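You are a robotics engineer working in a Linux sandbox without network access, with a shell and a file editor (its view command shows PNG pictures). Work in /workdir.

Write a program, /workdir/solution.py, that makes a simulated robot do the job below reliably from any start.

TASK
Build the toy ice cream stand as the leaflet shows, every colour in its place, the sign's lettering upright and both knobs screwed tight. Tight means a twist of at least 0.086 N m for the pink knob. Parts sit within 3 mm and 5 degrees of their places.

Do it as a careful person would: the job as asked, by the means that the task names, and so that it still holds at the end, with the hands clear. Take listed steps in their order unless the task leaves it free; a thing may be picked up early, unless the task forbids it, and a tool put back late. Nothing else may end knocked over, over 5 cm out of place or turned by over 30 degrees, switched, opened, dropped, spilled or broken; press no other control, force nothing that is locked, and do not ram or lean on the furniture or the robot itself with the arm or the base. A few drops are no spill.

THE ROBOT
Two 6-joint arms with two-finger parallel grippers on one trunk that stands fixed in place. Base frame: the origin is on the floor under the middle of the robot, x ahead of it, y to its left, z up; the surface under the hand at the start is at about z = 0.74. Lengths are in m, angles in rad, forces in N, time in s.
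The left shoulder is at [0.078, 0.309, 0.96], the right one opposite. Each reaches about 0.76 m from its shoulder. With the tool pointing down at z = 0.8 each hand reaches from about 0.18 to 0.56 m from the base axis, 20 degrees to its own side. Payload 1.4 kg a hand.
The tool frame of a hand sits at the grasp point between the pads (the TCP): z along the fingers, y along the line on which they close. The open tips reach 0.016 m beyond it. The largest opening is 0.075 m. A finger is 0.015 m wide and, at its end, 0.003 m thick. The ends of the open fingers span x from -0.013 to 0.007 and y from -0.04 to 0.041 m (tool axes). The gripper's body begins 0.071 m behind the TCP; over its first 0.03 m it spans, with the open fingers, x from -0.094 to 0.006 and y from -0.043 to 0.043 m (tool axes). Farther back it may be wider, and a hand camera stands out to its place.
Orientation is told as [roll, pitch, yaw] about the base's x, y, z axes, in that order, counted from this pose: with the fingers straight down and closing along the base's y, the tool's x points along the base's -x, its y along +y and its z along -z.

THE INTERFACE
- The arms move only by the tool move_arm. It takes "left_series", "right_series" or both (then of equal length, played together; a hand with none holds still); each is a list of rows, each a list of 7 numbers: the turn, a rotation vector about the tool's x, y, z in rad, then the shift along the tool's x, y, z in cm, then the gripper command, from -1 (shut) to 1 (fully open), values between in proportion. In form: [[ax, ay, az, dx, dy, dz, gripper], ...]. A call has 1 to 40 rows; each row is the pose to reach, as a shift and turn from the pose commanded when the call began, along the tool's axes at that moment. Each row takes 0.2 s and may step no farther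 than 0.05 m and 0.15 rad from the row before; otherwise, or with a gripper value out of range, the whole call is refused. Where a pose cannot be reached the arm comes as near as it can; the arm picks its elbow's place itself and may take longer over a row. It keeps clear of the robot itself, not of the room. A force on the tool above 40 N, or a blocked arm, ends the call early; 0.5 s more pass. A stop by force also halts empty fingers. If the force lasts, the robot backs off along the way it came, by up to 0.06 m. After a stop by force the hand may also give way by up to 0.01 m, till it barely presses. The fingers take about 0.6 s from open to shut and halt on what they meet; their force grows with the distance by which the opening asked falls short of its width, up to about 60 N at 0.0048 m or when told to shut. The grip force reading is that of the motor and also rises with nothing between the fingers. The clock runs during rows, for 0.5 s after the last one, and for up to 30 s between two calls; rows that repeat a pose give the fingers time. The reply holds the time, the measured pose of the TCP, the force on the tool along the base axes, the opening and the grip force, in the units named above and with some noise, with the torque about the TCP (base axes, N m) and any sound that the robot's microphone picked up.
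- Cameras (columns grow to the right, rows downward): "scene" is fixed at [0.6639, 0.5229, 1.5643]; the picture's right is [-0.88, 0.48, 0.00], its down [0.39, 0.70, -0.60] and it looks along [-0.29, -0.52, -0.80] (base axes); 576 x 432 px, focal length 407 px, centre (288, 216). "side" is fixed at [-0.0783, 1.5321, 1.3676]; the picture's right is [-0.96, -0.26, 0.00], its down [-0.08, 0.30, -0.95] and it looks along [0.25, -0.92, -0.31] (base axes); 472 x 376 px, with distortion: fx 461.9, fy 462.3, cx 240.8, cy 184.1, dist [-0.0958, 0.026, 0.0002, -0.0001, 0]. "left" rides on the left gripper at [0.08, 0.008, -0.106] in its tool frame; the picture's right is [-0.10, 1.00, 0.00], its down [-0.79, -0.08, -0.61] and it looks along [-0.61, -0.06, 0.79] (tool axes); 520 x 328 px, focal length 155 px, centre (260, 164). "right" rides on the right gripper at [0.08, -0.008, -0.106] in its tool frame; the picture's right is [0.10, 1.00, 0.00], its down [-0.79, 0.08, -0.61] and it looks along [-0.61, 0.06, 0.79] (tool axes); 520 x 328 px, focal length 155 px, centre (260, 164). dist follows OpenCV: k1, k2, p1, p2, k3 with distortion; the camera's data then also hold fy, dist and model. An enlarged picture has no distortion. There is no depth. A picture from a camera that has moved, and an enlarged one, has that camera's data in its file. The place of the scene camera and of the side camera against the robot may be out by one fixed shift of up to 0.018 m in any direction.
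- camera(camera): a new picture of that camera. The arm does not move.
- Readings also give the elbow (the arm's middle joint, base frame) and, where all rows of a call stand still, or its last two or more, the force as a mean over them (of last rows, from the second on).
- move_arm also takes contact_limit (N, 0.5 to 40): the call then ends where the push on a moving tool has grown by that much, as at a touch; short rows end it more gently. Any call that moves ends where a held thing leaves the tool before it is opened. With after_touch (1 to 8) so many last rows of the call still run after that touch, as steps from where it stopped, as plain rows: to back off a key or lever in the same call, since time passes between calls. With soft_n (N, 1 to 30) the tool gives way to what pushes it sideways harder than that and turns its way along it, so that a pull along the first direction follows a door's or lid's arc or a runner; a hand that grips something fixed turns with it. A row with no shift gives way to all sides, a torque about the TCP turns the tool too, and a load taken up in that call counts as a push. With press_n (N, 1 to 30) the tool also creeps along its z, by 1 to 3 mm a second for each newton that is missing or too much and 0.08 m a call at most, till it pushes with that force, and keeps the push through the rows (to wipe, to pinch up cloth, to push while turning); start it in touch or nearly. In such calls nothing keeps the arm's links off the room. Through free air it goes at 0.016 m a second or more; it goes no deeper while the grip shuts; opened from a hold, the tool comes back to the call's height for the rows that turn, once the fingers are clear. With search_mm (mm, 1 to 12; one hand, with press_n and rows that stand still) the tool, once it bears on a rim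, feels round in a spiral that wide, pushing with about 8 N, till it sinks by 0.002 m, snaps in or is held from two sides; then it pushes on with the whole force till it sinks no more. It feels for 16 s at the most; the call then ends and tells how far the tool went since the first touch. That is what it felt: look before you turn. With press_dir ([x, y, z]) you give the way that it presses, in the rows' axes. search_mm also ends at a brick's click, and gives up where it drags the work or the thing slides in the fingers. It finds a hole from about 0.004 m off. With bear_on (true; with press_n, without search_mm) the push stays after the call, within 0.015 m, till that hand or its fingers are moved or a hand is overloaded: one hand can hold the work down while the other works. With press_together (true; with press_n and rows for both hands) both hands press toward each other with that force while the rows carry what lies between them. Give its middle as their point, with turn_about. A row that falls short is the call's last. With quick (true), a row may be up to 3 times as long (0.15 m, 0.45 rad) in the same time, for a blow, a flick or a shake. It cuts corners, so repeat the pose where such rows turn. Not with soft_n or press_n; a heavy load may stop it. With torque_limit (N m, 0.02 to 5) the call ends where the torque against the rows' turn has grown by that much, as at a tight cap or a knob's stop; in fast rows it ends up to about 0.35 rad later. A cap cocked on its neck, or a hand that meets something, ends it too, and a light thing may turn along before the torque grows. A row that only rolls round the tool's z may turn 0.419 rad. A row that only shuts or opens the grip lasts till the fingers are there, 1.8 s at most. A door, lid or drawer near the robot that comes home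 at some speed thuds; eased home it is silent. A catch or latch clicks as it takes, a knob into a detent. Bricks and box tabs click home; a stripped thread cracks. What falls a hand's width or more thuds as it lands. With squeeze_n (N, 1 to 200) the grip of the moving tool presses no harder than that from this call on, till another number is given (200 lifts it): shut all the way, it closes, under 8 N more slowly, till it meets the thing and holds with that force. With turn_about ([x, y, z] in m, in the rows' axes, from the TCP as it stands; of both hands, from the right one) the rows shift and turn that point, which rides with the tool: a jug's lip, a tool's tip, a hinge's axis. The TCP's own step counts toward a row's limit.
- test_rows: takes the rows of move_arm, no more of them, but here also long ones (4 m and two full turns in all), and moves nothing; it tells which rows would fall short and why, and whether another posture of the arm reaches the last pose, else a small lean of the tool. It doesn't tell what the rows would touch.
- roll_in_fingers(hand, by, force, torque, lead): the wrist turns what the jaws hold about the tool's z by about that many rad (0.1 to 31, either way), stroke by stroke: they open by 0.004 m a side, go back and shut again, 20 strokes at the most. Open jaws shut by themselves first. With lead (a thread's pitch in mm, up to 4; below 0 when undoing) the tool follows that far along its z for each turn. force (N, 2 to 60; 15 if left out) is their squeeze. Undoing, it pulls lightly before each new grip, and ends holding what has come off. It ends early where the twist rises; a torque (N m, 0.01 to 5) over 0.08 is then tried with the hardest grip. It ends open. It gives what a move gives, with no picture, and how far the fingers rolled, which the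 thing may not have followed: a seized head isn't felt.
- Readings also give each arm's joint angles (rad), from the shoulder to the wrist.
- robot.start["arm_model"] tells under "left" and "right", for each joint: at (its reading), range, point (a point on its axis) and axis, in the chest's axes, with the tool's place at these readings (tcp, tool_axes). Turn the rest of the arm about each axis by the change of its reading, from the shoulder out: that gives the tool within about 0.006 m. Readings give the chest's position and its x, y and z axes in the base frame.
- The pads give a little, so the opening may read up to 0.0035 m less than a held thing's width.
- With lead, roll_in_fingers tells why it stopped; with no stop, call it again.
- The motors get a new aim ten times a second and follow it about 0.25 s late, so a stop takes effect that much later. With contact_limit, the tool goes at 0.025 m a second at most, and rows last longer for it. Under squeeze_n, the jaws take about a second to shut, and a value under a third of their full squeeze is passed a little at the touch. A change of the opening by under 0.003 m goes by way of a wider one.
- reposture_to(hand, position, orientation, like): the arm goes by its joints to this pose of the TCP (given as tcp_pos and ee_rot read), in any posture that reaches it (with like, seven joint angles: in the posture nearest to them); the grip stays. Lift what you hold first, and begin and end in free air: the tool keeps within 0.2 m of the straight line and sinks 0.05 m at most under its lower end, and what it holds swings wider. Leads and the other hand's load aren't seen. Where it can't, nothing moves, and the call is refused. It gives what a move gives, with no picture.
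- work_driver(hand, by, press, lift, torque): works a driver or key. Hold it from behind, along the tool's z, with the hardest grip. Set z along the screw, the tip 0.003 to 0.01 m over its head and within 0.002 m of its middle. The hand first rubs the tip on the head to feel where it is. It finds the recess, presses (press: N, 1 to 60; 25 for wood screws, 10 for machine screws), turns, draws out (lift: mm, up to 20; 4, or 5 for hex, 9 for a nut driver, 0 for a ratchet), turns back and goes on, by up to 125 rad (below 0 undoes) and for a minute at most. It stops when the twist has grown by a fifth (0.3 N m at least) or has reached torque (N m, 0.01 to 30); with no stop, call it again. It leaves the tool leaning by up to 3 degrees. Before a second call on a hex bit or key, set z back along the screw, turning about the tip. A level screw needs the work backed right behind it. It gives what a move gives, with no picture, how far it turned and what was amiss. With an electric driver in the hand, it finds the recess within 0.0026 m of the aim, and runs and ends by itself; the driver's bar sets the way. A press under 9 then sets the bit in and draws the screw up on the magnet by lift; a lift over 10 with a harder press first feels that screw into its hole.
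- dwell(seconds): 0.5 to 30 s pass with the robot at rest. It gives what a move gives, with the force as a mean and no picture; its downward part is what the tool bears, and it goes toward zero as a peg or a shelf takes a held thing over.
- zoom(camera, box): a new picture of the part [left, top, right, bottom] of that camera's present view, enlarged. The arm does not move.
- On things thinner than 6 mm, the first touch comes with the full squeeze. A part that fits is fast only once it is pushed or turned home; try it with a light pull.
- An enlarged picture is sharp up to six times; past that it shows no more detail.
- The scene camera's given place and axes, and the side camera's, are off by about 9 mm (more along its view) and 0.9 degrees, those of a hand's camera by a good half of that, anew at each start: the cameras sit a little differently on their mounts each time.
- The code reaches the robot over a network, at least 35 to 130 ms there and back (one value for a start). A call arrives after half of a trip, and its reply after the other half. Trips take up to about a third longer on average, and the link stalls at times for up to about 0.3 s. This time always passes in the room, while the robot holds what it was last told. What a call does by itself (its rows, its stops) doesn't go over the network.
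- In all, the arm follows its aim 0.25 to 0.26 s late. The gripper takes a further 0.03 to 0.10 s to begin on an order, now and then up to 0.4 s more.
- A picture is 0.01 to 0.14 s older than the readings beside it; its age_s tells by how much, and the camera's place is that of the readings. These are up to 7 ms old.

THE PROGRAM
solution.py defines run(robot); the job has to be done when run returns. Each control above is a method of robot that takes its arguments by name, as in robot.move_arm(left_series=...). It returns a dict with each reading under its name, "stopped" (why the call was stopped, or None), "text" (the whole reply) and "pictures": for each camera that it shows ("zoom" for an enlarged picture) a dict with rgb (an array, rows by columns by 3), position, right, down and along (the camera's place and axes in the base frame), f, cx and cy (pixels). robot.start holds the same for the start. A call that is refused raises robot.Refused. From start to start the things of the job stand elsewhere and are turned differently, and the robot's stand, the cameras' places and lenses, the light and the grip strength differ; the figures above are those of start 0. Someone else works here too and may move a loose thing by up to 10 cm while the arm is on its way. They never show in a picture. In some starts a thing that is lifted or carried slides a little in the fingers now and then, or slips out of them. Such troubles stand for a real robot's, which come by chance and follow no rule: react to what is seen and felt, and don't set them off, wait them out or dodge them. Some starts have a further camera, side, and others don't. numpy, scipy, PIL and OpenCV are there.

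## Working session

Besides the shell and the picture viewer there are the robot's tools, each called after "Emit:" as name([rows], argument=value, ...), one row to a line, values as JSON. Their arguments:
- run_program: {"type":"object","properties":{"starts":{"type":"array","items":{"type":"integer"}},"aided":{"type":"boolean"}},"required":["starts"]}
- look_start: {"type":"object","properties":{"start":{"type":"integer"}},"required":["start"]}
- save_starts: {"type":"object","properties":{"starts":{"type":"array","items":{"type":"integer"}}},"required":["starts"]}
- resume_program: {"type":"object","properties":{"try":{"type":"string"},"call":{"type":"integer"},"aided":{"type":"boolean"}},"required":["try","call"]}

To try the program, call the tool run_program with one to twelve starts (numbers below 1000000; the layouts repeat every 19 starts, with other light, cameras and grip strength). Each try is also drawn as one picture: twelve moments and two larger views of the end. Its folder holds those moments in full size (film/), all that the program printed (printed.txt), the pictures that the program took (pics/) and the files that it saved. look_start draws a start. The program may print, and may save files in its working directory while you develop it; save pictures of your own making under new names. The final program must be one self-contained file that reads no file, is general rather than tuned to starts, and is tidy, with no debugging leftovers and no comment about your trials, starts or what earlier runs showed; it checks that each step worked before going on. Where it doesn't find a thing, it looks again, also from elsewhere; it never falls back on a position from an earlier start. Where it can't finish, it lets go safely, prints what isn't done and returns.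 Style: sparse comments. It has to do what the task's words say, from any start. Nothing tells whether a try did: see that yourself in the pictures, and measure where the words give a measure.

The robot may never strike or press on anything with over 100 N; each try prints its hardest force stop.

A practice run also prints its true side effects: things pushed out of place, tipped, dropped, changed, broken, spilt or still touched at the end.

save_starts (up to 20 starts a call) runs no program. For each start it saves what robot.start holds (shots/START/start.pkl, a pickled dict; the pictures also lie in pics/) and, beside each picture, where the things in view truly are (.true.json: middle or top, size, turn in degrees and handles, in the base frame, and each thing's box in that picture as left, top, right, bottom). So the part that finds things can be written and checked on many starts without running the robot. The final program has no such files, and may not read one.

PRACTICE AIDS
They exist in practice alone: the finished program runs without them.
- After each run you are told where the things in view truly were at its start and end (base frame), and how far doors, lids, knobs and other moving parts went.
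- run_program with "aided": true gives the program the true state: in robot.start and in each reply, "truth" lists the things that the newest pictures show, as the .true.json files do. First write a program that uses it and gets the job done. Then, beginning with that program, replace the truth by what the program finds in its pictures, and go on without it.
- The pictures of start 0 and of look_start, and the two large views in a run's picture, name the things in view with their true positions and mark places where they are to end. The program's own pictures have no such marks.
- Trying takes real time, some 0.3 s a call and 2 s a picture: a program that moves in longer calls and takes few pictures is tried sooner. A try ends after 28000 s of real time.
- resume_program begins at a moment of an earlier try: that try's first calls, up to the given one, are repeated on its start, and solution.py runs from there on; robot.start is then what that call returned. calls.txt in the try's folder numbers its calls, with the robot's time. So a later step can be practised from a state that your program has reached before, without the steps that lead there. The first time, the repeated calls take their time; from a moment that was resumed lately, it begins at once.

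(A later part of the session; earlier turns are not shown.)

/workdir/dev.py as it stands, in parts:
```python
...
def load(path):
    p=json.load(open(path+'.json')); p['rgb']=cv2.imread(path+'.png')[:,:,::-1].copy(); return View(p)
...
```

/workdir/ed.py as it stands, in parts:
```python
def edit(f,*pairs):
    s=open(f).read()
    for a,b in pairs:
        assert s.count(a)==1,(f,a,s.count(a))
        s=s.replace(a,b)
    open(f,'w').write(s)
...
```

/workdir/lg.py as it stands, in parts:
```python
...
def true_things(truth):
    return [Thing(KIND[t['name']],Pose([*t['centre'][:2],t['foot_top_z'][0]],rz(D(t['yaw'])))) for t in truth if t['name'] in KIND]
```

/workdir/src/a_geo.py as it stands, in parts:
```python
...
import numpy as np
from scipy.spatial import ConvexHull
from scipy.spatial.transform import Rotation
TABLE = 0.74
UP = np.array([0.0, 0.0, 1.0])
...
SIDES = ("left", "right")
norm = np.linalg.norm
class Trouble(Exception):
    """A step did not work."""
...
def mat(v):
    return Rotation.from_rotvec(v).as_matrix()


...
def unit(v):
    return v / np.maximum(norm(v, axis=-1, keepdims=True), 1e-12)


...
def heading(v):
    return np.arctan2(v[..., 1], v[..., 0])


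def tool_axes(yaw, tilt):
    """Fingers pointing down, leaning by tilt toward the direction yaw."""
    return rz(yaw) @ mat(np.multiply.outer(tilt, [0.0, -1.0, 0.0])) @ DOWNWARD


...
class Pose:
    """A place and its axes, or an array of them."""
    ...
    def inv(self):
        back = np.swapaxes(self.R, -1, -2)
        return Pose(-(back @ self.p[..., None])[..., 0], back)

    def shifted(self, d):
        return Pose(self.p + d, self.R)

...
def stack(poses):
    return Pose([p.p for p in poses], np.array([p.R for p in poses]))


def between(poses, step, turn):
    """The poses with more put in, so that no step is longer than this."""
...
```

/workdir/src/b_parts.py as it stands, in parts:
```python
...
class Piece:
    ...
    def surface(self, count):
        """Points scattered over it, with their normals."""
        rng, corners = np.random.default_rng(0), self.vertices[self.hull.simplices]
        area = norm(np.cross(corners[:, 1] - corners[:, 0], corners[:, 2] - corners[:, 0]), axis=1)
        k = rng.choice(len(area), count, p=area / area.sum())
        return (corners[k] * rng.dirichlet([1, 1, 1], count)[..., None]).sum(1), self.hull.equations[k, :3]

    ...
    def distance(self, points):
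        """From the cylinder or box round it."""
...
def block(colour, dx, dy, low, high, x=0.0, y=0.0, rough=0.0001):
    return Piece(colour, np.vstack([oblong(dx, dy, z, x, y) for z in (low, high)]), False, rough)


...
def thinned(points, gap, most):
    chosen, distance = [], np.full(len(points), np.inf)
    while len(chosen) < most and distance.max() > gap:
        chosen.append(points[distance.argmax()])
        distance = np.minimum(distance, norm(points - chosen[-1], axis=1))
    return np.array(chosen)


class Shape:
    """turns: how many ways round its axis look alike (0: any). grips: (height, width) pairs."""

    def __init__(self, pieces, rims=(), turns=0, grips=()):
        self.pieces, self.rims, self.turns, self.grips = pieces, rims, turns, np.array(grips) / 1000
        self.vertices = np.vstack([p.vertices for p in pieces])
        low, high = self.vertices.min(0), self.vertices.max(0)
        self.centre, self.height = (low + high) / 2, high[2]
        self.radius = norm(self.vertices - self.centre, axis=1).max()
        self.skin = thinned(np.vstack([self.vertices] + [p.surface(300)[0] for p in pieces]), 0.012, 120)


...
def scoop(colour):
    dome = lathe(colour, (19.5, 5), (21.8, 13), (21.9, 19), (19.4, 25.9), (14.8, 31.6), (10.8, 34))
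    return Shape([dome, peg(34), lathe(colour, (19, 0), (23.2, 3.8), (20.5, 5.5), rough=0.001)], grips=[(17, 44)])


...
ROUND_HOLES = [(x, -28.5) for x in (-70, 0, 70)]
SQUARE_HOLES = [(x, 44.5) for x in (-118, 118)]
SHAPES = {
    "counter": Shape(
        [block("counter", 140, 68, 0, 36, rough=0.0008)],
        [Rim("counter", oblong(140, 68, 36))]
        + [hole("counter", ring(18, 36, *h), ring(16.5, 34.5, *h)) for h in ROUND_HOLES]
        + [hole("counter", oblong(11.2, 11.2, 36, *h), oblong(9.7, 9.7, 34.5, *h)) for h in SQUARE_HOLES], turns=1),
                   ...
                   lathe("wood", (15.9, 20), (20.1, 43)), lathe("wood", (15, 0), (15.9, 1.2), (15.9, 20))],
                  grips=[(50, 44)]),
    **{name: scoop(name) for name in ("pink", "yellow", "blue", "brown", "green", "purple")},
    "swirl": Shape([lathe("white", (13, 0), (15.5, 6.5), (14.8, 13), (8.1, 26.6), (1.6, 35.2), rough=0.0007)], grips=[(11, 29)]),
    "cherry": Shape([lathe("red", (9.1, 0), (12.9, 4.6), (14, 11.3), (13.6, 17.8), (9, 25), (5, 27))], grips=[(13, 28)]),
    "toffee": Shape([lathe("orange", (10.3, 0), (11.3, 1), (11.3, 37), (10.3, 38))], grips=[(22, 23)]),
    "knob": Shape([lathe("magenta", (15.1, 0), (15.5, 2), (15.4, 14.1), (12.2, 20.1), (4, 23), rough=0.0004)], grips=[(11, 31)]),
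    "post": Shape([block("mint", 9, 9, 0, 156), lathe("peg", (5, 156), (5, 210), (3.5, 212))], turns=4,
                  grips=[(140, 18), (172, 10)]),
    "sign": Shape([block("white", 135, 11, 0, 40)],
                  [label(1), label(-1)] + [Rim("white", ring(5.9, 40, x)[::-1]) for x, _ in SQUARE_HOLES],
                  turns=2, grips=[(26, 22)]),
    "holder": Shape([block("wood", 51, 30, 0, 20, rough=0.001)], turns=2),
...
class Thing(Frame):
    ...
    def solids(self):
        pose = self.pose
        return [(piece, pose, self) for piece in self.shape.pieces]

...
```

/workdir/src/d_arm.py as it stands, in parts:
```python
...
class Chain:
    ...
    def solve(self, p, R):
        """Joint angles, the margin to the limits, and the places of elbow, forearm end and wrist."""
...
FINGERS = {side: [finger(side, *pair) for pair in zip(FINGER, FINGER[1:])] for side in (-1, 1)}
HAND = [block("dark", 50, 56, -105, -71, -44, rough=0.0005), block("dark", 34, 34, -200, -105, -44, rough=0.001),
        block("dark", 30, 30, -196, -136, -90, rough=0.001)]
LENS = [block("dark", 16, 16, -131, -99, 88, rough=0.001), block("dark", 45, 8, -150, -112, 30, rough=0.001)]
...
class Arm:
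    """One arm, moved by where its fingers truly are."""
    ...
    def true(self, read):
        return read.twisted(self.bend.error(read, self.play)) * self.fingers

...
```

```bash
cd /workdir; cat src/e_find.py src/x_dev.py lg.py ed.py e14.py exp.py mont.py
```

```text
# ---------------------------------------------------------------- finding things

AREA = np.array([[0.14, -0.58], [0.80, 0.58]])


def agreement(view, thing, solids, slack=0.001):
    """How much of a thing the view should show, how well its edges and colour are borne out, and a better place."""
    outline = Outline(view, thing, solids, gap=4.0)
    if len(outline.points) < 8 or outline.share < 0.2:
        return 0.0, 0.0, thing.pose.p
    scale = np.median(outline.scale)
    blur = 1.0 + (outline.rough + 0.25 * slack) * outline.scale
    shift, edges = outline.slide(*outline.trace(2 * blur + slack * outline.scale), slack * scale, blur)
    depth = np.clip(np.array([0.002, 0.004, 0.007]) * scale, 1.5, None)[:, None]
    within = (outline.pixels + shift)[:, None] - outline.normals[:, None] * depth
    colour = likeness(view.sample(within), outline.limits[:, None]).mean()
    centre = thing.centre
    place = thing.pose.p + view.at_height(view.pixels(centre) + shift, centre[2]) - centre
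    return outline.share * min(1.0, len(outline.points) / 50), edges * (0.25 + 0.75 * colour), place


def belief(views, thing, solids):
    """The weight of the evidence on a thing, and how well it bears the thing out."""
    weight, score = np.array([agreement(view, thing, solids)[:2] for view in views]).T
    return weight.sum(), weight @ score / max(weight.sum(), 1e-6)


def stances(kind, fallen=False):
    """The ways in which a thing may rest on the table."""
    shape = SHAPES[kind]
    if kind == "leaflet":
        return [Pose([0, 0, TABLE + 0.006], rz(yaw) @ mat([0, 0.527, 0])) for yaw in np.arange(-8, 9) * 0.08]
    if not fallen:
        step = 0.8 if kind == "post" else 0.1
        yaws = np.arange(0, 2 * np.pi / shape.turns, step) if shape.turns else [0.0]
        return [Pose([0, 0, TABLE + 0.005 * (kind == "post")], rz(yaw)) for yaw in yaws]
    if shape.turns:
        turns = [rz(yaw) @ mat([np.pi / 2, 0, 0]) for yaw in np.arange(0, 2 * np.pi, 0.1)]
    else:
        turns = [rz(yaw) @ mat([0, lean, 0]) for yaw in np.arange(12) * np.pi / 6 for lean in (1.3, 1.6, 2.0, 2.5)]
        turns.append(mat([0, np.pi, 0]))
    return [Pose([0, 0, TABLE - (shape.vertices @ R[2]).min()], R) for R in turns]


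def sightings(view, kind, poses, solids, count=6):
    """The places at which the colours of a view suggest a thing of this kind."""
    shape = SHAPES[kind]
    main = shape.pieces[0]
    like = np.float32(likeness(view.soft, COLOURS[main.colour]))
    taken = np.zeros(like.shape, np.uint8)
    for piece, pose, _ in [*solids, *view.screens]:
        corners = pose(piece.vertices)
        if view.scale(corners).max() < view.f / 0.01:
            cv2.fillConvexPoly(taken, cv2.convexHull(np.int32(np.clip(view.pixels(corners), -9999, 9999))), 1)
    like = np.where(taken, np.minimum(like, 0.35), like)
    points, normals = main.surface(48)
    within, around = points - 0.003 * normals, points + (0.012 + 0.05 * shape.radius) * normals
    gap = np.clip(main.half.min() / 2, 0.005, 0.008)
    grid = np.stack(np.meshgrid(*[np.arange(*span, gap) for span in AREA.T], [0.0]), -1).reshape(-1, 3)
    found = []
    for pose in poses:
        middle = pose.R @ main.centre * [1, 1, 0]
        u = view.pixels(grid + pose(main.centre) * UP)
        shown = view.inside(u)
        cells = grid[shown][like[tuple(np.int32(u[shown].T[::-1]))] > 0.3] - middle
        cells = cells[::1 + len(cells) // 2500]
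        if len(cells):
            inner, outer = (view.sample(view.pixels(cells[:, None] + pose(p)), like).mean(1) for p in (within, around))
            score = inner - 0.7 * outer
            found += [(score[k], pose.shifted(cells[k])) for k in np.argsort(-score)[:400 // len(poses) + 4] if score[k] > 0.08]
    chosen = []
    for _, pose in sorted(found, key=lambda f: -f[0]):
        if len(chosen) < count and not any(alike(shape, pose, other) for other in chosen):
            chosen.append(pose)
    return chosen


def alike(shape, a, b):
    """Whether two poses put a shape's two ends at about the same places."""
    ends = shape.centre + np.array([[-1], [1]]) * (np.eye(3)[0] if shape.turns in (1, 2) else UP) * shape.radius / 2
    return norm(a(ends) - b(ends), axis=1).max() < 0.016


def overlaps(thing, solids):
    points = thing.pose(np.vstack([thing.shape.skin, thing.shape.centre]))
    return any(piece.distance(pose.inv()(points)).min() < -0.006
               for piece, pose, owner in solids if (thing.kind, owner.kind) != ("post", "holder"))


def find(views, kind, solids, fallen=False):
    """Things of a kind that the views show, with their scores, the best first."""
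    poses, rated = stances(kind, fallen), []
    large = SHAPES[kind].radius > 0.1
    for view in views:
        for pose in sightings(view, kind, poses, solids, 14 if fallen or large else 7):
            thing = Thing(kind, pose)
            weight, score, place = agreement(view, thing, solids, 0.02 if large else 0.008)
            thing.local = Pose(place, pose.R)
            rated.append((score * min(1, 2 * weight), thing))
    tried, found = [], []
    for score, thing in sorted(rated, key=lambda r: -r[0]):
        if score < 0.12 or len(tried) >= 7 or any(alike(thing.shape, thing.pose, other) for other in tried):
            continue
        tried.append(thing.pose)
        thing.loosen(0.008 if large else 0.004, 0.003 if fallen else 0.0005, 0.15 if fallen else 0.002,
                     0.5 if kind == "post" else 0.2 if fallen else 0.05)
        shown = [view for view in views if view.inside(view.pixels(thing.centre), -40)]
        if shown:
            fit(shown, [thing], lambda: solids, rounds=4)
            tried.append(thing.pose)
            weight, score = belief(shown, thing, solids)
            if not overlaps(thing, solids):
                found.append((score * weight / (weight + 0.3), thing))
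    return sorted(found, key=lambda f: -f[0])


import pickle, time, sys
D = np.radians
class Spy:
    """Logs every call."""
    def __init__(s, robot):
        s.r = robot; s.start = robot.start; s.Refused = robot.Refused; s.log = []; s.truth = robot.start.get('truth'); s.n = 0; s.t = 0; s.views = []
        s.f = open('dbg.txt', 'w')
    def __getattr__(s, name):
        def f(**k):
            r = getattr(s.r, name)(**k); s.n += 1
            s.t = r.get('time_s', s.t)
            if r.get('truth'): s.truth = r['truth']
            s.log.append((name, k, {a: b for a, b in r.items() if a != 'pictures'}, {c: {x: y for x, y in p.items() if x != 'rgb'} for c, p in r['pictures'].items()}))
            return r
        return f
    def say(s, *a):
        np.set_printoptions(precision=4, suppress=True, linewidth=200, legacy='1.25')
        print(f'[{s.n} {s.t}]', *a, file=s.f, flush=True)
    def keep(s, name, pic, **k):
        P = camera_pose(pic)
        s.views.append(dict(name=name, n=s.n, rgb=cv2.imencode('.png', pic['rgb'])[1], p=P.p, R=P.R, f=pic['f'], c=np.array([pic['cx'], pic['cy']]) - .5, truth=s.truth, **k))
    def save(s):
        pickle.dump((s.log, s.views), open('log.pkl', 'wb'))
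import glob,pickle,sys,time,json
for f in sorted(glob.glob('/workdir/src/[a-w]_*.py')): exec(compile(open(f).read(),f,'exec'))
np.set_printoptions(precision=4,suppress=True,linewidth=200)
D=np.radians
def getlog(r):
    log,vs=pickle.load(open(glob.glob(f'runs/{r}*/log.pkl')[0],'rb'))
    for d in vs:
        d['v']=View(dict(rgb=cv2.imdecode(d['rgb'],1),f=d['f'],cx=d['c'][0]+.5,cy=d['c'][1]+.5),Frame(Pose(d['p'],d['R'])))
    return log,vs
def u8(i): return np.uint8(np.clip(i,0,255))
def sheet(ims,out='v/a.png',cols=4,sc=1,names=None):
    ims=[cv2.resize(u8(i),None,fx=sc,fy=sc,interpolation=cv2.INTER_AREA) for i in ims]
    h=max(i.shape[0] for i in ims);w=max(i.shape[1] for i in ims);cols=min(cols,len(ims))
    M=np.zeros((-(-len(ims)//cols)*h,cols*w,3),np.uint8)
    for k,i in enumerate(ims):
        i=i.copy()
        if names: cv2.putText(i,str(names[k]),(3,14),0,0.5,(255,255,0),1)
        M[k//cols*h:k//cols*h+i.shape[0],k%cols*w:k%cols*w+i.shape[1]]=i
    cv2.imwrite(out,M[:,:,::-1])
def dots(im,u,c=(0,255,0),r=.8):
    for p in u: cv2.circle(im,tuple(np.int32(np.clip(p,-3000,3000)*16)),int(r*16),c,-1,16,4)
    return im
def overlay(v,things,solids=(),k=1,crop=None,r=.8):
    im=u8(cv2.resize(v.rgb,None,fx=k,fy=k,interpolation=cv2.INTER_CUBIC)); us=[]
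    for t in things:
        o=Outline(v,t,solids); dots(im,(o.pixels+.5)*k-.5,r=r); us.append(o.pixels)
    if crop:
        u=np.vstack(us)
        if len(u):
            c=((u.min(0)+u.max(0))/2*k).astype(int); x,y=np.clip(c-crop//2,0,np.maximum(np.array(im.shape[1::-1])-crop,0)); im=im[y:y+crop,x:x+crop]
    return im
KIND={'toy ice cream counter':'counter','toy cone':'cone','toy cream swirl':'swirl','toy cherry':'cherry','toy toffee stick':'toffee','green post':'post','ice cream sign':'sign',**{c+' toy scoop':c for c in 'pink yellow blue brown green purple'.split()}}
def true_things(truth):
    return [Thing(KIND[t['name']],Pose([*t['centre'][:2],t['foot_top_z'][0]],rz(D(t['yaw'])))) for t in truth if t['name'] in KIND]
def edit(f,*pairs):
    s=open(f).read()
    for a,b in pairs:
        assert s.count(a)==1,(f,a,s.count(a))
        s=s.replace(a,b)
    open(f,'w').write(s)
def swap(f,a,b,new):
    s=open(f).read(); i=s.index(a); j=s.index(b,i+1) if b else len(s); open(f,'w').write(s[:i]+new+s[j:])
exec(open('lg.py').read())
ims=[]
for n in map(int,sys.argv[1:]):
    log,vs=getlog(f'011_start{n}'); st=pickle.load(open(f'shots/{n}/start.pkl','rb')); T=true_things(vs[0]['truth']); C=T[0]
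    class R: start=st
    arms={s:Arm(R,s) for s in SIDES}; t0=time.time()
    for d in vs:
        for s,a in arms.items(): a.set_reading(Pose(*d['arms'][s][:2]))
        d['v'].screens=[x for s,a in arms.items() for x in a.solids(s==d['cam'])]
    out=f'start {n}: counter '
    for d in vs:
        if d['name'] in('all','park'):
            f=find([d['v']],'counter',[]); out+=' | '+d['cam']+' '+' '.join('%.2f(%.0f,%.0f)'%(s,norm(t.pose.p-C.pose.p)*1000,np.degrees(wrap(t.pose.yaw-C.pose.yaw))) for s,t in f[:2])
    print(out,'%.1fs'%(time.time()-t0)); views=[]; t0=time.time()
    for i,d in enumerate(vs):
        if d['name']=='counter' and d['cam']!='side':
            v=d['v']; w=vs[i-1]['v'] if d['cam']!='scene' else vs[0]['v']; w.frame=v.frame; v.frame.cov=spread(.012,.012,.02,.03,.03,.03)
            fit([w],[C],rounds=5); v.frame.cov=spread(.006,.006,.006,.01,.01,.01); r=list(fit([v],[C]).values())[0]; v.frame.cov=None
            if r[1]<.6: print('  poor cal',d['cam'],r)
            if d['cam']=='scene':
                for e in vs:
                    if e['name']=='tile': e['v'].frame=v.frame; views.append(e['v'])
            else: views.append(w)
    known=[C]; out=''
    for kind,cnt in [('leaflet',1),('sign',1),('post',2)]+[(k,1) for k in 'blue purple green pink yellow brown cherry toffee'.split()]+[('knob',2),('cone',3),('swirl',1)]:
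        f=find(views,kind,[s for t in known for s in t.solids()]); got=[]
        for s,t in f:
            if not overlaps(t,[x for _,g in got for x in g.solids()]): got.append((s,t))
        err=lambda t:min([norm(t.pose.p-x.pose.p)*1000 for x in T if x.kind==kind] or [-1])
        out+=' %s:'%kind[:3]+','.join('%.2f(%.0f)'%(s,err(t)) for s,t in got[:cnt])+('/%.2f'%got[cnt][0] if len(got)>cnt else '')
        known+=[t for _,t in got[:cnt]]
    print(out,'%.1fs'%(time.time()-t0)); vs[0]['v'].screens=[]; ims.append(overlay(vs[0]['v'],known,r=.6))
sheet(ims,f'v/d{sys.argv[1]}.png',cols=3)
def run(robot):
    robot=Spy(robot)
    try: go(robot)
    finally: robot.save()
def go(robot):
    arms=[Arm(robot,s) for s in SIDES]; truth=robot.truth
    for a in arms:
        a.park=Pose([.27,-.43*a.chain.sign,.99],tool_axes(0,0)); a.move(a.pose.raised(max(0,.99-a.pose.p[2])),a.park)
    c=np.array([t for t in truth if 'counter' in t['name']][0]['centre'])
    def keep(name,cam,pts): robot.keep(name,cam.take(pts),cam=cam.name,arms={a.side:(a.read.p,a.read.R,a.width) for a in arms})
    cams=[Camera(robot,n) for n in ('scene','side') if n in robot.start['pictures']]
    S=cams[0]
    keep('all',S,np.array([[x,y,z] for x in(.18,.75) for y in(-.5,.5) for z in(.74,.9)]))
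    for cam in cams: keep('counter',cam,cube(c,1)*0+c+cube(np.zeros(3),1)*[.13,.14,.02])
    for y in(-.3,0,.3): keep('tile',S,cube(np.zeros(3),1)*[.22,.18,.02]+[.42,y,.76])
    keep('leaflet',S,cube(np.zeros(3),1)*[.06,.2,.12]+[.75,.0,.86])
    for a in arms:
        sg=-a.chain.sign
        keep('park',a.camera,cube(np.zeros(3),1)*[.22,.3,.02]+[.42,.25*sg,.76])
        for p,yaw,t in(([.33,.15,1.01],-10,5),([.4,.3,1.01],0,15)):
            a.move(Pose([p[0],p[1]*sg,p[2]],tool_axes(D(yaw*sg),D(t))),rest=1)
            keep('survey',a.camera,cube(np.zeros(3),1)*[.22,.3,.02]+[.42,.2*sg,.76])
            keep('counter',a.camera,cube(np.zeros(3),1)*[.1,.15,.02]+c)
        a.move(a.park)
    if abs(c[0]-.412)<.001 or abs(c[0]-.353)<.001:
        for t in truth:
            if 'counter' not in t['name']:
                for cam in cams: keep('part '+t['name'],cam,cube(np.array(t['centre']),max(t['size'])/2))
        for k in ([[.538,-.008,.755],[.513,-.094,.755]] if c[0]>.4 else []):
            for cam in cams: keep('part knob',cam,cube(np.array(k),.02))
import sys,cv2,numpy as np
out=sys.argv[1]; cols=int(sys.argv[2]); sc=float(sys.argv[3])
ims=[]
for f in sys.argv[4:]:
    im=cv2.imread(f)
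    im=cv2.resize(im,None,fx=sc,fy=sc,interpolation=cv2.INTER_CUBIC if sc>1 else cv2.INTER_AREA)
    cv2.putText(im,f.split('/')[-1][:-4],(3,14),0,0.5,(0,255,255),1)
    ims.append(im)
h=max(i.shape[0] for i in ims);w=max(i.shape[1] for i in ims)
rows=-(-len(ims)//cols)
M=np.zeros((rows*h,cols*w,3),np.uint8)
for k,i in enumerate(ims):
    M[k//cols*h:k//cols*h+i.shape[0],k%cols*w:k%cols*w+i.shape[1]]=i
cv2.imwrite(out,M)
```

View /workdir/v/d0.png

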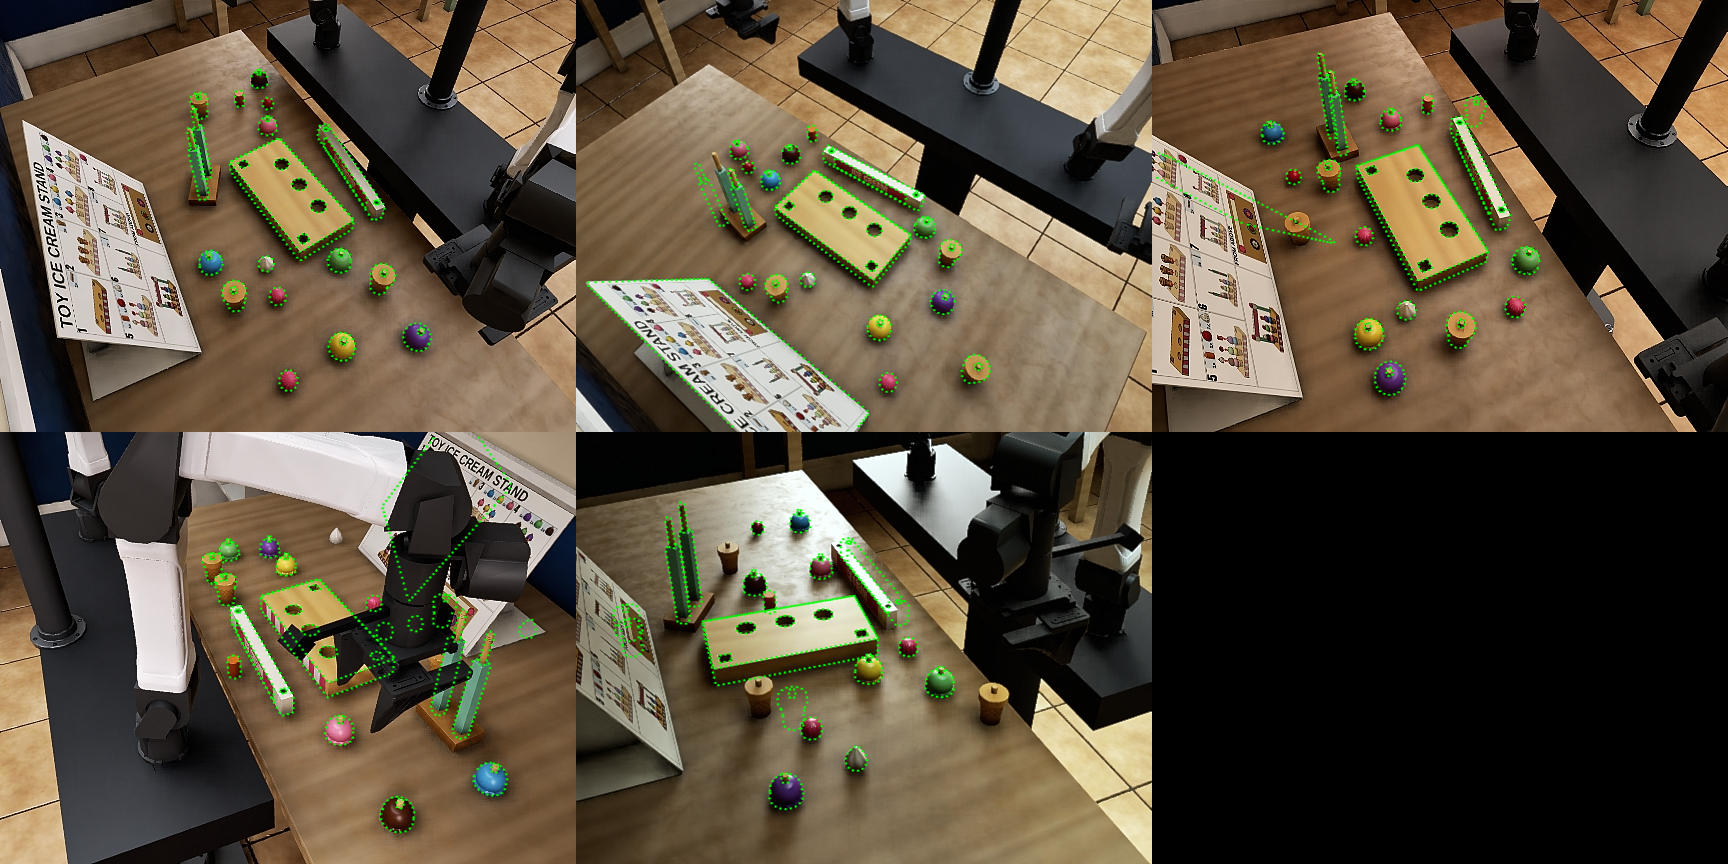

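View /workdir/v/d5.png

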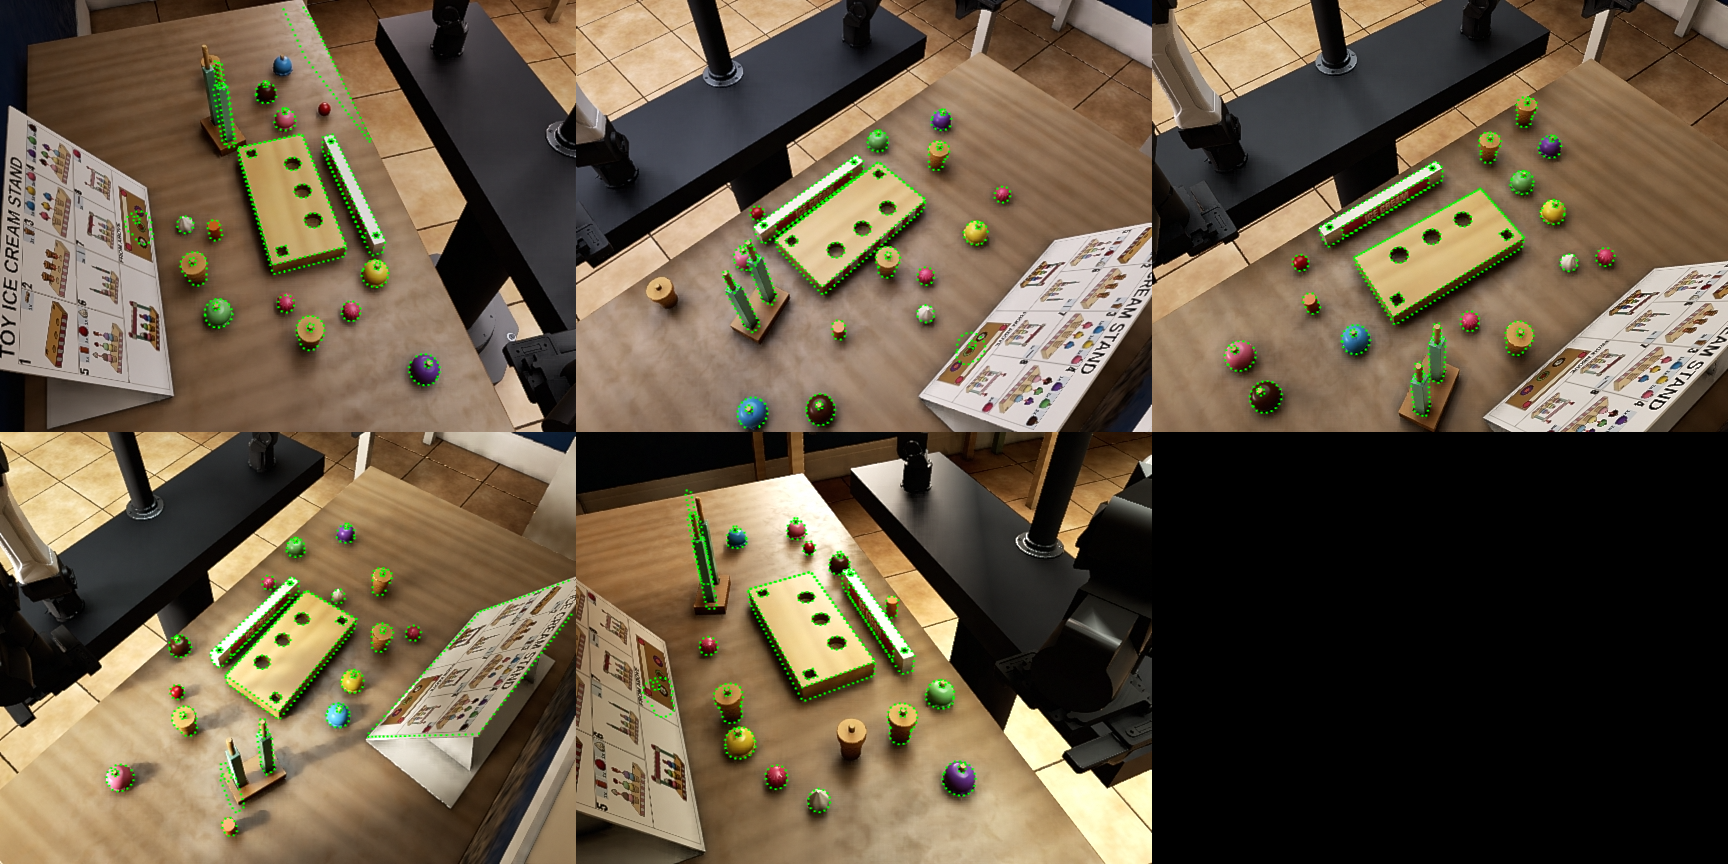

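```bash
cd /workdir; cat old/src1/x1.py; ls old/src1 runs; python3 -c "
import json;d=json.load(open('shots/3/pics/000_scene.true.json'));print(d)" | cut -c1-2500; ls shots/3 shots/3/pics
```

```text
D=np.radians
def setup(robot, sides=SIDES):
    arms={s:Arm(robot,s) for s in SIDES}
    c=robot.thing('counter'); counter=Pose([*c['centre'][:2],.776],rz(D(c['yaw'])))
    for s,a in arms.items():
        sg=-a.chain.sign; a.park=Pose([.27,.43*sg,.98],tool_axes(0,0)); a.move(a.park)
    for s in sides:
        a=arms[s]; sg=-a.chain.sign
        for p,yaw,tilt in (([.3,.15,.95],-10,5),([.33,.06,.88],-40,20),([.4,.1,.9],-20,30),([.36,.0,.87],-10,10),([.3,.17,.9],-60,25)):
            a.move(Pose([p[0],p[1]*sg+(counter.p[1] if sg>0 else 0),p[2]],tool_axes(D(yaw*sg),D(tilt))),rest=1); calibrate(a,counter)
        a.move(a.park)
    return arms,counter
def find_fingers(arm):
    tips = np.array([[0.004, s * (arm.width / 2 + 0.00175), 0.016] for s in (-1, 1)])
    view = hand_view(arm, arm.pose(cube(tips.mean(0), 1) * 0 + tips.mean(0) + cube(np.zeros(3), 1) * [0.01, 0.05, 0.012]))
    grey = view.rgb.max(2)
    dark = cv2.morphologyEx((grey < 0.45 * np.percentile(grey, 70)).astype(np.uint8), cv2.MORPH_OPEN, np.ones((3, 3)))
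    n, labels = cv2.connectedComponents(dark)
    found = []
    for tip in tips:
        half = labels[-1, :view.size[0]//2] if tip[1]<0 else labels[-1, view.size[0]//2:]
        rows, columns = np.nonzero(labels == np.bincount(half[half>0]).argmax())
        found.append([columns[rows <= rows.min() + 3].mean(), rows.min() - 0.5])
    rays = unit(view.rays(found) @ arm.pose.R)
    k = np.linalg.lstsq(np.c_[-rays[0], rays[1]], tips[1] - tips[0], rcond=None)[0]
    arm.fingers = Pose(arm.mount.p + (rays * k[:, None] - tips).mean(0))
    arm.robot.say('fingers', arm.side, arm.fingers.p * 1000, found)
def setup2(robot):
    arms,counter=setup(robot)
    for a in arms.values():
        a.move(Pose(counter([0,-.015,.11]),tool_axes(0,0)));a.move(Pose(counter([0,.0,.03]),tool_axes(0,D(10))),rest=1); find_fingers(a); a.move(a.pose.raised(.1),a.park)
    return arms,counter
def state(robot,nm,near):
    t=robot.thing(nm,near); return t and (t['centre'],t['yaw'],t['tilt'])
def settle(a,P,n=3,tol=.0005):
    for k in range(n):
        e=P.minus(a.pose)
        if np.linalg.norm(e[:3])<tol: break
        a.nudge(e[:3],e[3:]*.5)
def pick(robot,a,nm,near,zg,tilt,yaw=None,w=.07,sq=25,c=None,up=.93):
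    c=np.array(robot.thing(nm,near)['centre'] if c is None else c); yaw=heading(c-a.chain.base) if yaw is None else yaw
    P=Pose([c[0],c[1],TABLE+zg],tool_axes(yaw,D(tilt))); a.grip=2*w/.075-1
    a.move(P.raised(up-P.p[2]),P.raised(.03)); a.move(P,step=.015); settle(a,P)
    a.open_to(0,squeeze_n=sq)
    a.inhand=a.pose.inv()*Pose([c[0],c[1],TABLE]); a.tilt=tilt; a.inhand.p[1]=(a.inhand.R@[0,0,zg])[1]*-1
    robot.say('picked',nm,a.width,a.reply[a.side+'_gripper_force'],a.pose.minus(P)*1000)
    a.move(P.raised(up-P.p[2])); robot.keep('held '+nm,hand_view(a,cube(a.pose.p,.035)),tool=(a.pose.p,a.pose.R),width=a.width)
    robot.say(' lifted',state(robot,nm,a.pose.p),'pred',(a.pose*a.inhand).p)
    return P
def over(a,p,yaw=None):
    yaw=heading(p-a.chain.base) if yaw is None else yaw
    R=tool_axes(yaw,D(a.tilt)); R=swing((R@a.inhand.R)[:,2],UP)@R
    return Pose(p-R@a.inhand.p,R)
def trial(robot,a,nm,seat,clear,offs,yaw=None,limit=10):
    for k,off in enumerate(offs):
        P=over(a,seat+np.r_[off,0]/1000,yaw)
        if k==0: a.move(P.raised(max(.93-P.p[2],clear+.02)))
        a.move(P.raised(clear+.012)); a.move(P.raised(clear+.004)); settle(a,P.raised(clear+.004))
        if k==0 or k==len(offs)-1: robot.keep('hover '+nm,hand_view(a,cube(seat+[0,0,.02],.04)),tool=(a.pose.p,a.pose.R),width=a.width)
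        s=a.nudge([0,0,-clear-.014],contact_limit=limit)
        robot.say(nm,'off',off,'stop',bool(s),'rest mm',((a.pose*a.inhand).p-seat)*1000,'F',a.force,state(robot,nm,seat),[l for l in a.reply['text'].split('\n') if 'sound' in l or 'click' in l or 'heard' in l])
        if k<len(offs)-1:
            s=a.nudge([0,0,clear+.006],contact_limit=12); robot.say('   up',s and s[:90],a.force,state(robot,nm,seat),a.width)
            if s: break
def leave(robot,a,nm,seat):
    a.open_to(a.width+.014); a.nudge([0,0,.06]); robot.say('  left',state(robot,nm,seat),'seat',seat,state(robot,'counter',seat)); a.move(a.pose.raised(max(0,.95-a.pose.p[2])))
def stash(arms,name,**k):
    st={s:{a:(b if not isinstance(b,Pose) else ('P',b.p,b.R)) for a,b in arm.__dict__.items() if a not in('robot','chain','bend')}|dict(_m=arm.bend.mean,_c=arm.bend.cov) for s,arm in arms.items()}
    pickle.dump((st,k),open(name+'.pkl','wb'))
def unstash(robot,path,n):
    st,k=pickle.load(open(path,'rb')); s0=pickle.load(open(f'/workdir/shots/{n}/start.pkl','rb')); now=robot.start; robot.start=s0
    arms={s:Arm(robot,s) for s in SIDES}
    for s,a in arms.items():
        d=st[s]; a.bend.mean,a.bend.cov=d.pop('_m'),d.pop('_c')
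        a.__dict__.update({x:(Pose(y[1],y[2]) if isinstance(y,tuple) and y[0]=='P' else y) for x,y in d.items()})
    return arms,k
def shot(robot,a,name,p,r):
    robot.keep(name,hand_view(a,cube(np.array(p),r)),tool=(a.pose.p,a.pose.R),width=a.width)
def fixed(robot,cam,name,p,r):
    pic=robot.start['pictures'][cam]
    box=zoom_box(camera_pose(pic),[pic[k] for k in('f','cx','cy')],pic['rgb'].shape[1::-1],cube(np.array(p),r))
    z=robot.zoom(camera=cam,box=box)['pictures']['zoom']; robot.keep(name,View(z,camera_pose(z)))
def noise(a): return [l for l in a.reply['text'].split('\n') if not l.startswith(('left_','right_','chest','time'))]
old/src1:
a_core.py
b_view.py
c_fit.py
x1.py
x_dev.py

runs:
002_start3
003_start3
004_start2
004_start8
005_start3
006_start3
007_start3
008_start3
009_start3
010_start3
011_start0
011_start1
011_start2
011_start3
011_start4
011_start5
011_start6
011_start7
011_start8
011_start9
{'time_s': 0.0, 'things': [{'name': 'toy ice cream counter', 'centre': [0.412, -0.059, 0.758], 'size': [0.28, 0.136, 0.036], 'yaw': -86.0, 'tilt': 0, 'foot_top_z': [0.74, 0.776], 'box': [263, 150, 397, 266]}, {'name': 'toy cone', 'centre': [0.278, 0.219, 0.773], 'size': [0.044, 0.044, 0.067], 'yaw': -162.0, 'tilt': 0, 'foot_top_z': [0.74, 0.807], 'box': [205, 124, 226, 154]}, {'name': 'pink toy scoop', 'centre': [0.334, -0.287, 0.762], 'size': [0.046, 0.045, 0.045], 'yaw': -108.0, 'tilt': 0, 'foot_top_z': [0.74, 0.785], 'box': [327, 284, 356, 315]}, {'name': 'brown toy scoop', 'centre': [0.34, -0.456, 0.762], 'size': [0.046, 0.045, 0.045], 'yaw': 70.0, 'tilt': 0, 'foot_top_z': [0.74, 0.785], 'box': [382, 366, 416, 402]}, {'name': 'toy cream swirl', 'centre': [0.604, 0.268, 0.757], 'size': [0.03, 0.029, 0.035], 'yaw': 2.0, 'tilt': 0, 'foot_top_z': [0.74, 0.775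]}, {'name': 'toy cone', 'centre': [0.56, -0.23, 0.773], 'size': [0.044, 0.044, 0.067], 'yaw': 120.0, 'tilt': 0, 'foot_top_z': [0.74, 0.807], 'box': [429, 215, 448, 252]}, {'name': 'yellow toy scoop', 'centre': [0.44, 0.191, 0.762], 'size': [0.046, 0.045, 0.045], 'yaw': 15.0, 'tilt': 0, 'foot_top_z': [0.74, 0.785], 'box': [278, 124, 296, 146]}, {'name': 'green toy scoop', 'centre': [0.34, 0.3, 0.762], 'size': [0.046, 0.045, 0.045], 'yaw': 9.0, 'tilt': 0, 'foot_top_z': [0.74, 0.785], 'box': [222, 109, 243, 131]}, {'name': 'toy cherry', 'centre': [0.596, -0.099, 0.754], 'size': [0.028, 0.028, 0.027], 'yaw': -16.0, 'tilt': 0, 'foot_top_z': [0.74, 0.767], 'box': [410, 187, 424, 202]}, {'name': 'toy cone', 'centre': [0.279, 0.132, 0.773], 'size': [0.044, 0.044, 0.067], 'yaw': -43.0, 'tilt': 0, 'foot_top_z': [0.74, 0.807], 'box': [218, 144, 239, 176]}, {'name': 'blue toy scoop', 'centre': [0.499, -0.457, 0.762], 'size': [0.046, 0.045, 0.045], 'yaw': -24.0, 'tilt': 0, 'foot_top_z': [0.74, 0.785], 'box': [474, 332, 508, 365]}, {'name': 'purple toy scoop', 'centre': [0.433, 0.276, 0.762], 'size': [0.046, 0.045, 0.045], 'yaw': 40.0, 'tilt': 0, 'foot_top_z': [0.74, 0.785], 'box': [262, 107, 283, 128]}, {'name': 'toy toffee stick', 'centre': [0.222, -0.087, 0.759], 'size': [0.023, 0.023, 0.038], 'yaw': 156.0, 'tilt': 0, 'foot_top_z': [0.74, 0.778], 'box': [230, 225, 244, 248]}, {'name': 'green post', 'centre': [0.508, -0.308, 0.851], 'size': [0.018, 0.018, 0.212], 'yaw': -86.0, 'tilt': 0, 'foot_top_z': [0.745, 0.957], 'box': [433, 180, 468, 281]}, {'name': 'green post', 'centre': [0.512, -0.364, 0.851], 'size': [0
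shots/3:
pics
start.pkl

shots/3/pics:
000_left.json
000_left.png
000_left.true.json
000_right.json
000_right.png
000_right.true.json
000_scene.json
000_scene.png
000_scene.true.json
000_side.json
000_side.png
000_side.true.json
```

```bash
cd /workdir; cat > src/f_plan.py <<'EOF'


# ---------------------------------------------------------------- planning

PAD = np.array([-0.005, 0.0, 0.008])
TRUNK = (block("dark", 200, 370, 840, 920, -45), Pose(np.zeros(3)), None)
YAWS = np.arange(24) * np.pi / 12


def probes(pieces, gaps):
    """Points over these pieces, each with the room that it needs."""
    found = [thinned(np.vstack([p.vertices, p.surface(1500)[0]]), gap, 300) for p, gap in zip(pieces, gaps)]
    return np.vstack([np.c_[points, np.full(len(points), gap - 0.005)] for points, gap in zip(found, gaps)])


FINGER_PROBES = {side: probes(FINGERS[side], [0.005, 0.008, 0.011]) for side in (-1, 1)}
HAND_PROBES = probes(HAND + LENS, [0.013, 0.016, 0.016, 0.011, 0.012])


class Space:
    """Where one arm can go among the solids, with its fingers this wide and maybe a load."""

    def __init__(self, arm, solids, width, load=None, floor=TABLE):
        self.arm, self.solids, self.floor = arm, solids, floor
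        parts = [HAND_PROBES] + [FINGER_PROBES[side] + [0, side * width / 2, 0, 0] for side in (-1, 1)]
        if load:
            parts.append(np.c_[load.local(load.shape.skin), np.full(len(load.shape.skin), 0.003)])
        self.probes = np.vstack(parts)
        self.extent = (norm(self.probes[:, :3], axis=1) + self.probes[:, 3]).max()

    def readings(self, poses):
        error = self.arm.bend.error(Pose(self.arm.chain.base + [0.36, 0.1 * self.arm.chain.sign, -0.07], tool_axes(0.0, 0.4)), 0.0)
        reads = poses * self.arm.fingers.inv()
        return Pose(reads.p - error[:3], mat(-error[3:]) @ reads.R)

    def reach(self, poses):
        """The margin to the joints' limits."""
        reads = self.readings(poses)
        return self.arm.chain.solve(reads.p, reads.R)[1]

    def room(self, poses):
        """The least distance to anything, up to some centimetres."""
        elbow, end, wrist = self.arm.chain.solve(poses.p, poses.R)[2]
        limbs = np.stack([wrist] + [end + (elbow - end) * k / 5 for k in range(5)], 1)
        points = np.concatenate([poses(self.probes[:, :3]), limbs], 1)
        needs = np.r_[self.probes[:, 3], np.full(6, 0.055)]
        least = np.minimum((points[..., 2] - needs).min(1) - self.floor, 0.04)
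        low, high = points.min(1) - 0.06, points.max(1) + 0.06
        for piece, pose, _ in self.solids:
            corners = pose(piece.vertices)
            near = (low < corners.max(0)).all(1) & (high > corners.min(0)).all(1)
            if near.any():
                least[near] = np.minimum(least[near], (piece.distance(pose.inv()(points[near])) - needs).min(1))
        return least

    def merit(self, poses, shifts, need=0.002):
        """How good each pose is, with its shifted copies; minus infinity where one is out of reach or blocked."""
        reach = np.min([self.reach(poses.shifted(d)) for d in shifts], 0)
        room = np.where(reach > 0.03, 1.0, -1.0)
        for d in shifts:
            open_ = room > need
            if open_.any():
                room[open_] = np.minimum(room[open_], self.room(poses.shifted(d)[open_]))
        return np.where(room > need, np.minimum(reach, 0.35) / 0.35 + np.minimum(room, 0.012) / 0.008, -np.inf)

    def route(self, start, goal, margin=0.018):
        """A free way between two poses, by the lazy search of a roadmap."""
        rng, chain, n = np.random.default_rng(0), self.arm.chain, 500
        ends = stack([start, goal])
        tight = self.room(ends) - 0.002

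        def free(a, b):
            way = stack(between([a, b], 0.012, 0.06))
            away = norm(way.p[:, None] - ends.p, axis=2)
            return (self.reach(way) > min(0.02, self.reach(ends).min() - 0.01)).all() and \
                (self.room(way) > np.minimum(margin, (tight + 0.25 * away).min(1))).all()

        if free(start, goal):
            return [goal]
        pick = rng.integers(2, size=n)
        p = start.p + rng.uniform(-0.1, 1.1, (n, 1)) * (goal.p - start.p) + rng.normal(size=(n, 3)) * [0.07, 0.07, 0.02]
        p[:, 2] += rng.uniform(0, 0.2, n)
        own = tool_axes(heading(p - chain.base) + rng.normal(size=n) * 0.4, rng.uniform(0.1, 1.0, n))
        R = np.where(rng.random((n, 1, 1)) < 0.5, own, ends.R[pick])
        close = [end.shifted(d * k) for end in (start, goal) for k in (0.03, 0.06, 0.1, 0.15)
                 for d in (UP, -end.R[:, 2], unit(UP + unit(chain.base - end.p)))]
        nodes = Pose(np.vstack([stack(close).p, p]), np.vstack([stack(close).R, R]))
        nodes = nodes[self.reach(nodes) > 0.05]
        nodes = nodes[self.room(nodes) > margin * 0.8]
        nodes = Pose(np.vstack([ends.p, nodes.p]), np.vstack([ends.R, nodes.R]))
        angle = np.arccos(np.clip((np.einsum("aij,bij->ab", nodes.R, nodes.R) - 1) / 2, -1, 1))
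        length = np.hypot(norm(nodes.p[:, None] - nodes.p, axis=2), 0.15 * angle)
        cost, checked = length + length ** 2 * 0.5 + 0.02, set()
        for _ in range(600):
            before = dijkstra(cost, indices=0, return_predecessors=True)[1]
            if before[1] < 0:
                break
            path = [1]
            while path[0]:
                path.insert(0, before[path[0]])
            for a, b in zip(path, path[1:]):
                if (a, b) not in checked:
                    if not free(nodes[a], nodes[b]):
                        cost[a, b] = cost[b, a] = 0
                        break
                    checked.add((a, b))
            else:
                return [nodes[k] for k in path[1:]]
        raise Trouble(f"no free way for the {self.arm.side} arm")


def grasps(kind):
    """Poses of the tool in a thing's frame by yaw and sort, with each sort's width and cost, and the yaws that suit."""
    sorts = [(tilt, *grip) for grip in SHAPES[kind].grips for tilt in np.radians(np.arange(0, 81, 7.5))]
    tilt, along_x, height, width, cost = np.array(sorts).T
    R = tool_axes(YAWS[:, None] + 0 * tilt, tilt + 0 * YAWS[:, None])
    poses = Pose(np.c_[along_x, 0 * height, height] - R @ PAD, R)
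    return poses, width, 1000 * cost + 1.5 * abs(tilt - 0.35) + 3 * np.maximum(tilt - 0.7, 0)
EOF
python3 - <<'EOF'
exec(open('ed.py').read())
edit('src/a_geo.py',("from scipy.spatial import ConvexHull","from scipy.sparse.csgraph import dijkstra\nfrom scipy.spatial import ConvexHull"))
edit('src/b_parts.py',
('grips: (height, width) pairs."""','grips: x, height, width and cost of each."""'),
('grips=[(17, 44)]','grips=[(0, 17, 44, 0)]'),
('grips=[(50, 44)]','grips=[(0, 50, 44, 0)]'),
('grips=[(11, 29)]','grips=[(0, 11, 29, 0), (0, 14, 29, 0.3), (0, 17, 29, 1)]'),
('grips=[(13, 28)]','grips=[(0, 13, 28, 0), (0, 16, 28, 0.3)]'),
('grips=[(22, 23)]','grips=[(0, 22, 23, 0)]'),
('grips=[(11, 31)]','grips=[(0, 12, 31, 0), (0, 14.5, 31, 0.3), (0, 17, 31, 1)]'),
('grips=[(140, 18), (172, 10)]','grips=[(0, 140, 18, 0), (0, 115, 18, 0), (0, 90, 18, 0.2)]'),
('grips=[(26, 22)]','grips=[(x, z, 22, (x / 40) ** 2) for x in (0, -20, 20, -40, 40, -60, 60) for z in (16, 24)]'))
EOF
cat > e15.py <<'EOF'
exec(open('lg.py').read())
for n in map(int,sys.argv[1:]):
    st=pickle.load(open(f'shots/{n}/start.pkl','rb')); tr=json.load(open(f'shots/{n}/pics/000_scene.true.json'))['things']
    seen={}
    for cam in('scene','side','left','right'):
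        for t in json.load(open(f'shots/{n}/pics/000_{cam}.true.json'))['things']: seen[(t['name'],*t['centre'])]=t
    T=true_things(list(seen.values())); C=[t for t in T if t.kind=='counter'][0]
    class R: start=st
    arms=[Arm(R,s) for s in SIDES]; t0=time.time()
    steps=[('cone',h,18,18) for h in ROUND_HOLES]
    for row,z in((('pink','yellow','blue'),74),(('brown','green','purple'),108),(('swirl','cherry','toffee'),142)): steps+=[(k,h,z,11) for k,h in zip(row,ROUND_HOLES)]
    steps+=[('post',h,18,18) for h in SQUARE_HOLES]+[('sign',(0,44.5),174,56)]+[('knob',h,214,16) for h in SQUARE_HOLES]
    done=[]; out=f'{n}: '
    for kind,h,z,depth in steps:
        seat=C.pose*Pose(np.r_[h,z]/1000); G,w,cost=grasps(kind); sh=SHAPES[kind]; best=(-np.inf,)
        cands=[t for t in T if t.kind==kind and t not in done] or [None]
        flat=Pose(G.p.reshape(-1,3),G.R.reshape(-1,3,3)); step=24//sh.turns if sh.turns else 1
        ok=np.zeros(24,bool); ok[::step]=True
        for a in arms:
            for t in cands:
                sol=[s for x in T if x is not t for s in x.solids()]+[TRUNK]
                ghost=Thing(kind,seat)
                m2=Space(a,sol+ghost.solids(),w[0]+.012).merit(seat*flat,[0*UP,UP*depth/2000,UP*(depth/1000+.012)]).reshape(24,-1)
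                if t is None: m1=0*m2+0; m1[:]=2.5
                else:
                    P=t.pose*flat; m1=Space(a,sol+t.solids(),min(w[0]+.02,.075)).merit(P,[0*UP,.03*UP,.06*UP]).reshape(24,-1)
                m1[~ok]=-np.inf; m2[~ok]=-np.inf
                tot=m1.max(0)+m2.max(0)-cost if kind!='sign' else (m1+np.maximum(m2,np.roll(m2,12,0))).max(0)-cost
                k=tot.argmax()
                if tot[k]>best[0]: best=(tot[k],a.side[0],k,t,m1.max(0)[k],m2.max(0)[k])
        if len(best)==1: out+=f' {kind[:3]}:NONE'; t=cands[0]
        else: out+=' %s:%s%d%s(%.1f)'%(kind[:3],best[1],best[2]%11*7.5,'/g%d'%(best[2]//11) if best[2]>10 else '',best[0]); t=best[3]
        if t is None: t=Thing(kind,seat); T.append(t)
        t.local=seat; done.append(t)
    print(out,'%.0fs'%(time.time()-t0),flush=True)
EOF
(python3 e15.py 0 1 2 3 4 5 6 7 8 9 > /tmp/a.txt 2>&1 &) ; python3 e15.py 10 11 12 13 14 15 16 17 18 > /tmp/b.txt 2>&1; sleep 8; cat /tmp/a.txt /tmp/b.txt
```

```text
Traceback (most recent call last):
  File "/workdir/e15.py", line 15, in <module>
    seat=C.pose*Pose(np.r_[h,z]/1000); G,w,cost=grasps(kind); sh=SHAPES[kind]; best=(-np.inf,)
                                                ~~~~~~^^^^^^
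  File "/workdir/src/f_plan.py", line 116, in grasps
    R = tool_axes(YAWS[:, None] + 0 * tilt, tilt + 0 * YAWS[:, None])
  File "/workdir/src/a_geo.py", line 55, in tool_axes
    return rz(yaw) @ mat(np.multiply.outer(tilt, [0.0, -1.0, 0.0])) @ DOWNWARD
           ~~^^^^^
  File "/workdir/src/a_geo.py", line 34, in rz
    return mat(np.multiply.outer(a, UP))
  File "/workdir/src/a_geo.py", line 26, in mat
    return Rotation.from_rotvec(v).as_matrix()
           ~~~~~~~~~~~~~~~~~~~~^^^
  File "scipy/spatial/transform/_rotation.pyx", line 1280, in scipy.spatial.transform._rotation.Rotation.from_rotvec
ValueError: Expected `rot_vec` to have shape (3,) or (N, 3), got (24, 11, 3)
Traceback (most recent call last):
  File "/workdir/e15.py", line 15, in <module>
    seat=C.pose*Pose(np.r_[h,z]/1000); G,w,cost=grasps(kind); sh=SHAPES[kind]; best=(-np.inf,)
                                                ~~~~~~^^^^^^
  File "/workdir/src/f_plan.py", line 116, in grasps
    R = tool_axes(YAWS[:, None] + 0 * tilt, tilt + 0 * YAWS[:, None])
  File "/workdir/src/a_geo.py", line 55, in tool_axes
    return rz(yaw) @ mat(np.multiply.outer(tilt, [0.0, -1.0, 0.0])) @ DOWNWARD
           ~~^^^^^
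  File "/workdir/src/a_geo.py", line 34, in rz
    return mat(np.multiply.outer(a, UP))
  File "/workdir/src/a_geo.py", line 26, in mat
    return Rotation.from_rotvec(v).as_matrix()
           ~~~~~~~~~~~~~~~~~~~~^^^
  File "scipy/spatial/transform/_rotation.pyx", line 1280, in scipy.spatial.transform._rotation.Rotation.from_rotvec
ValueError: Expected `rot_vec` to have shape (3,) or (N, 3), got (24, 11, 3)
```

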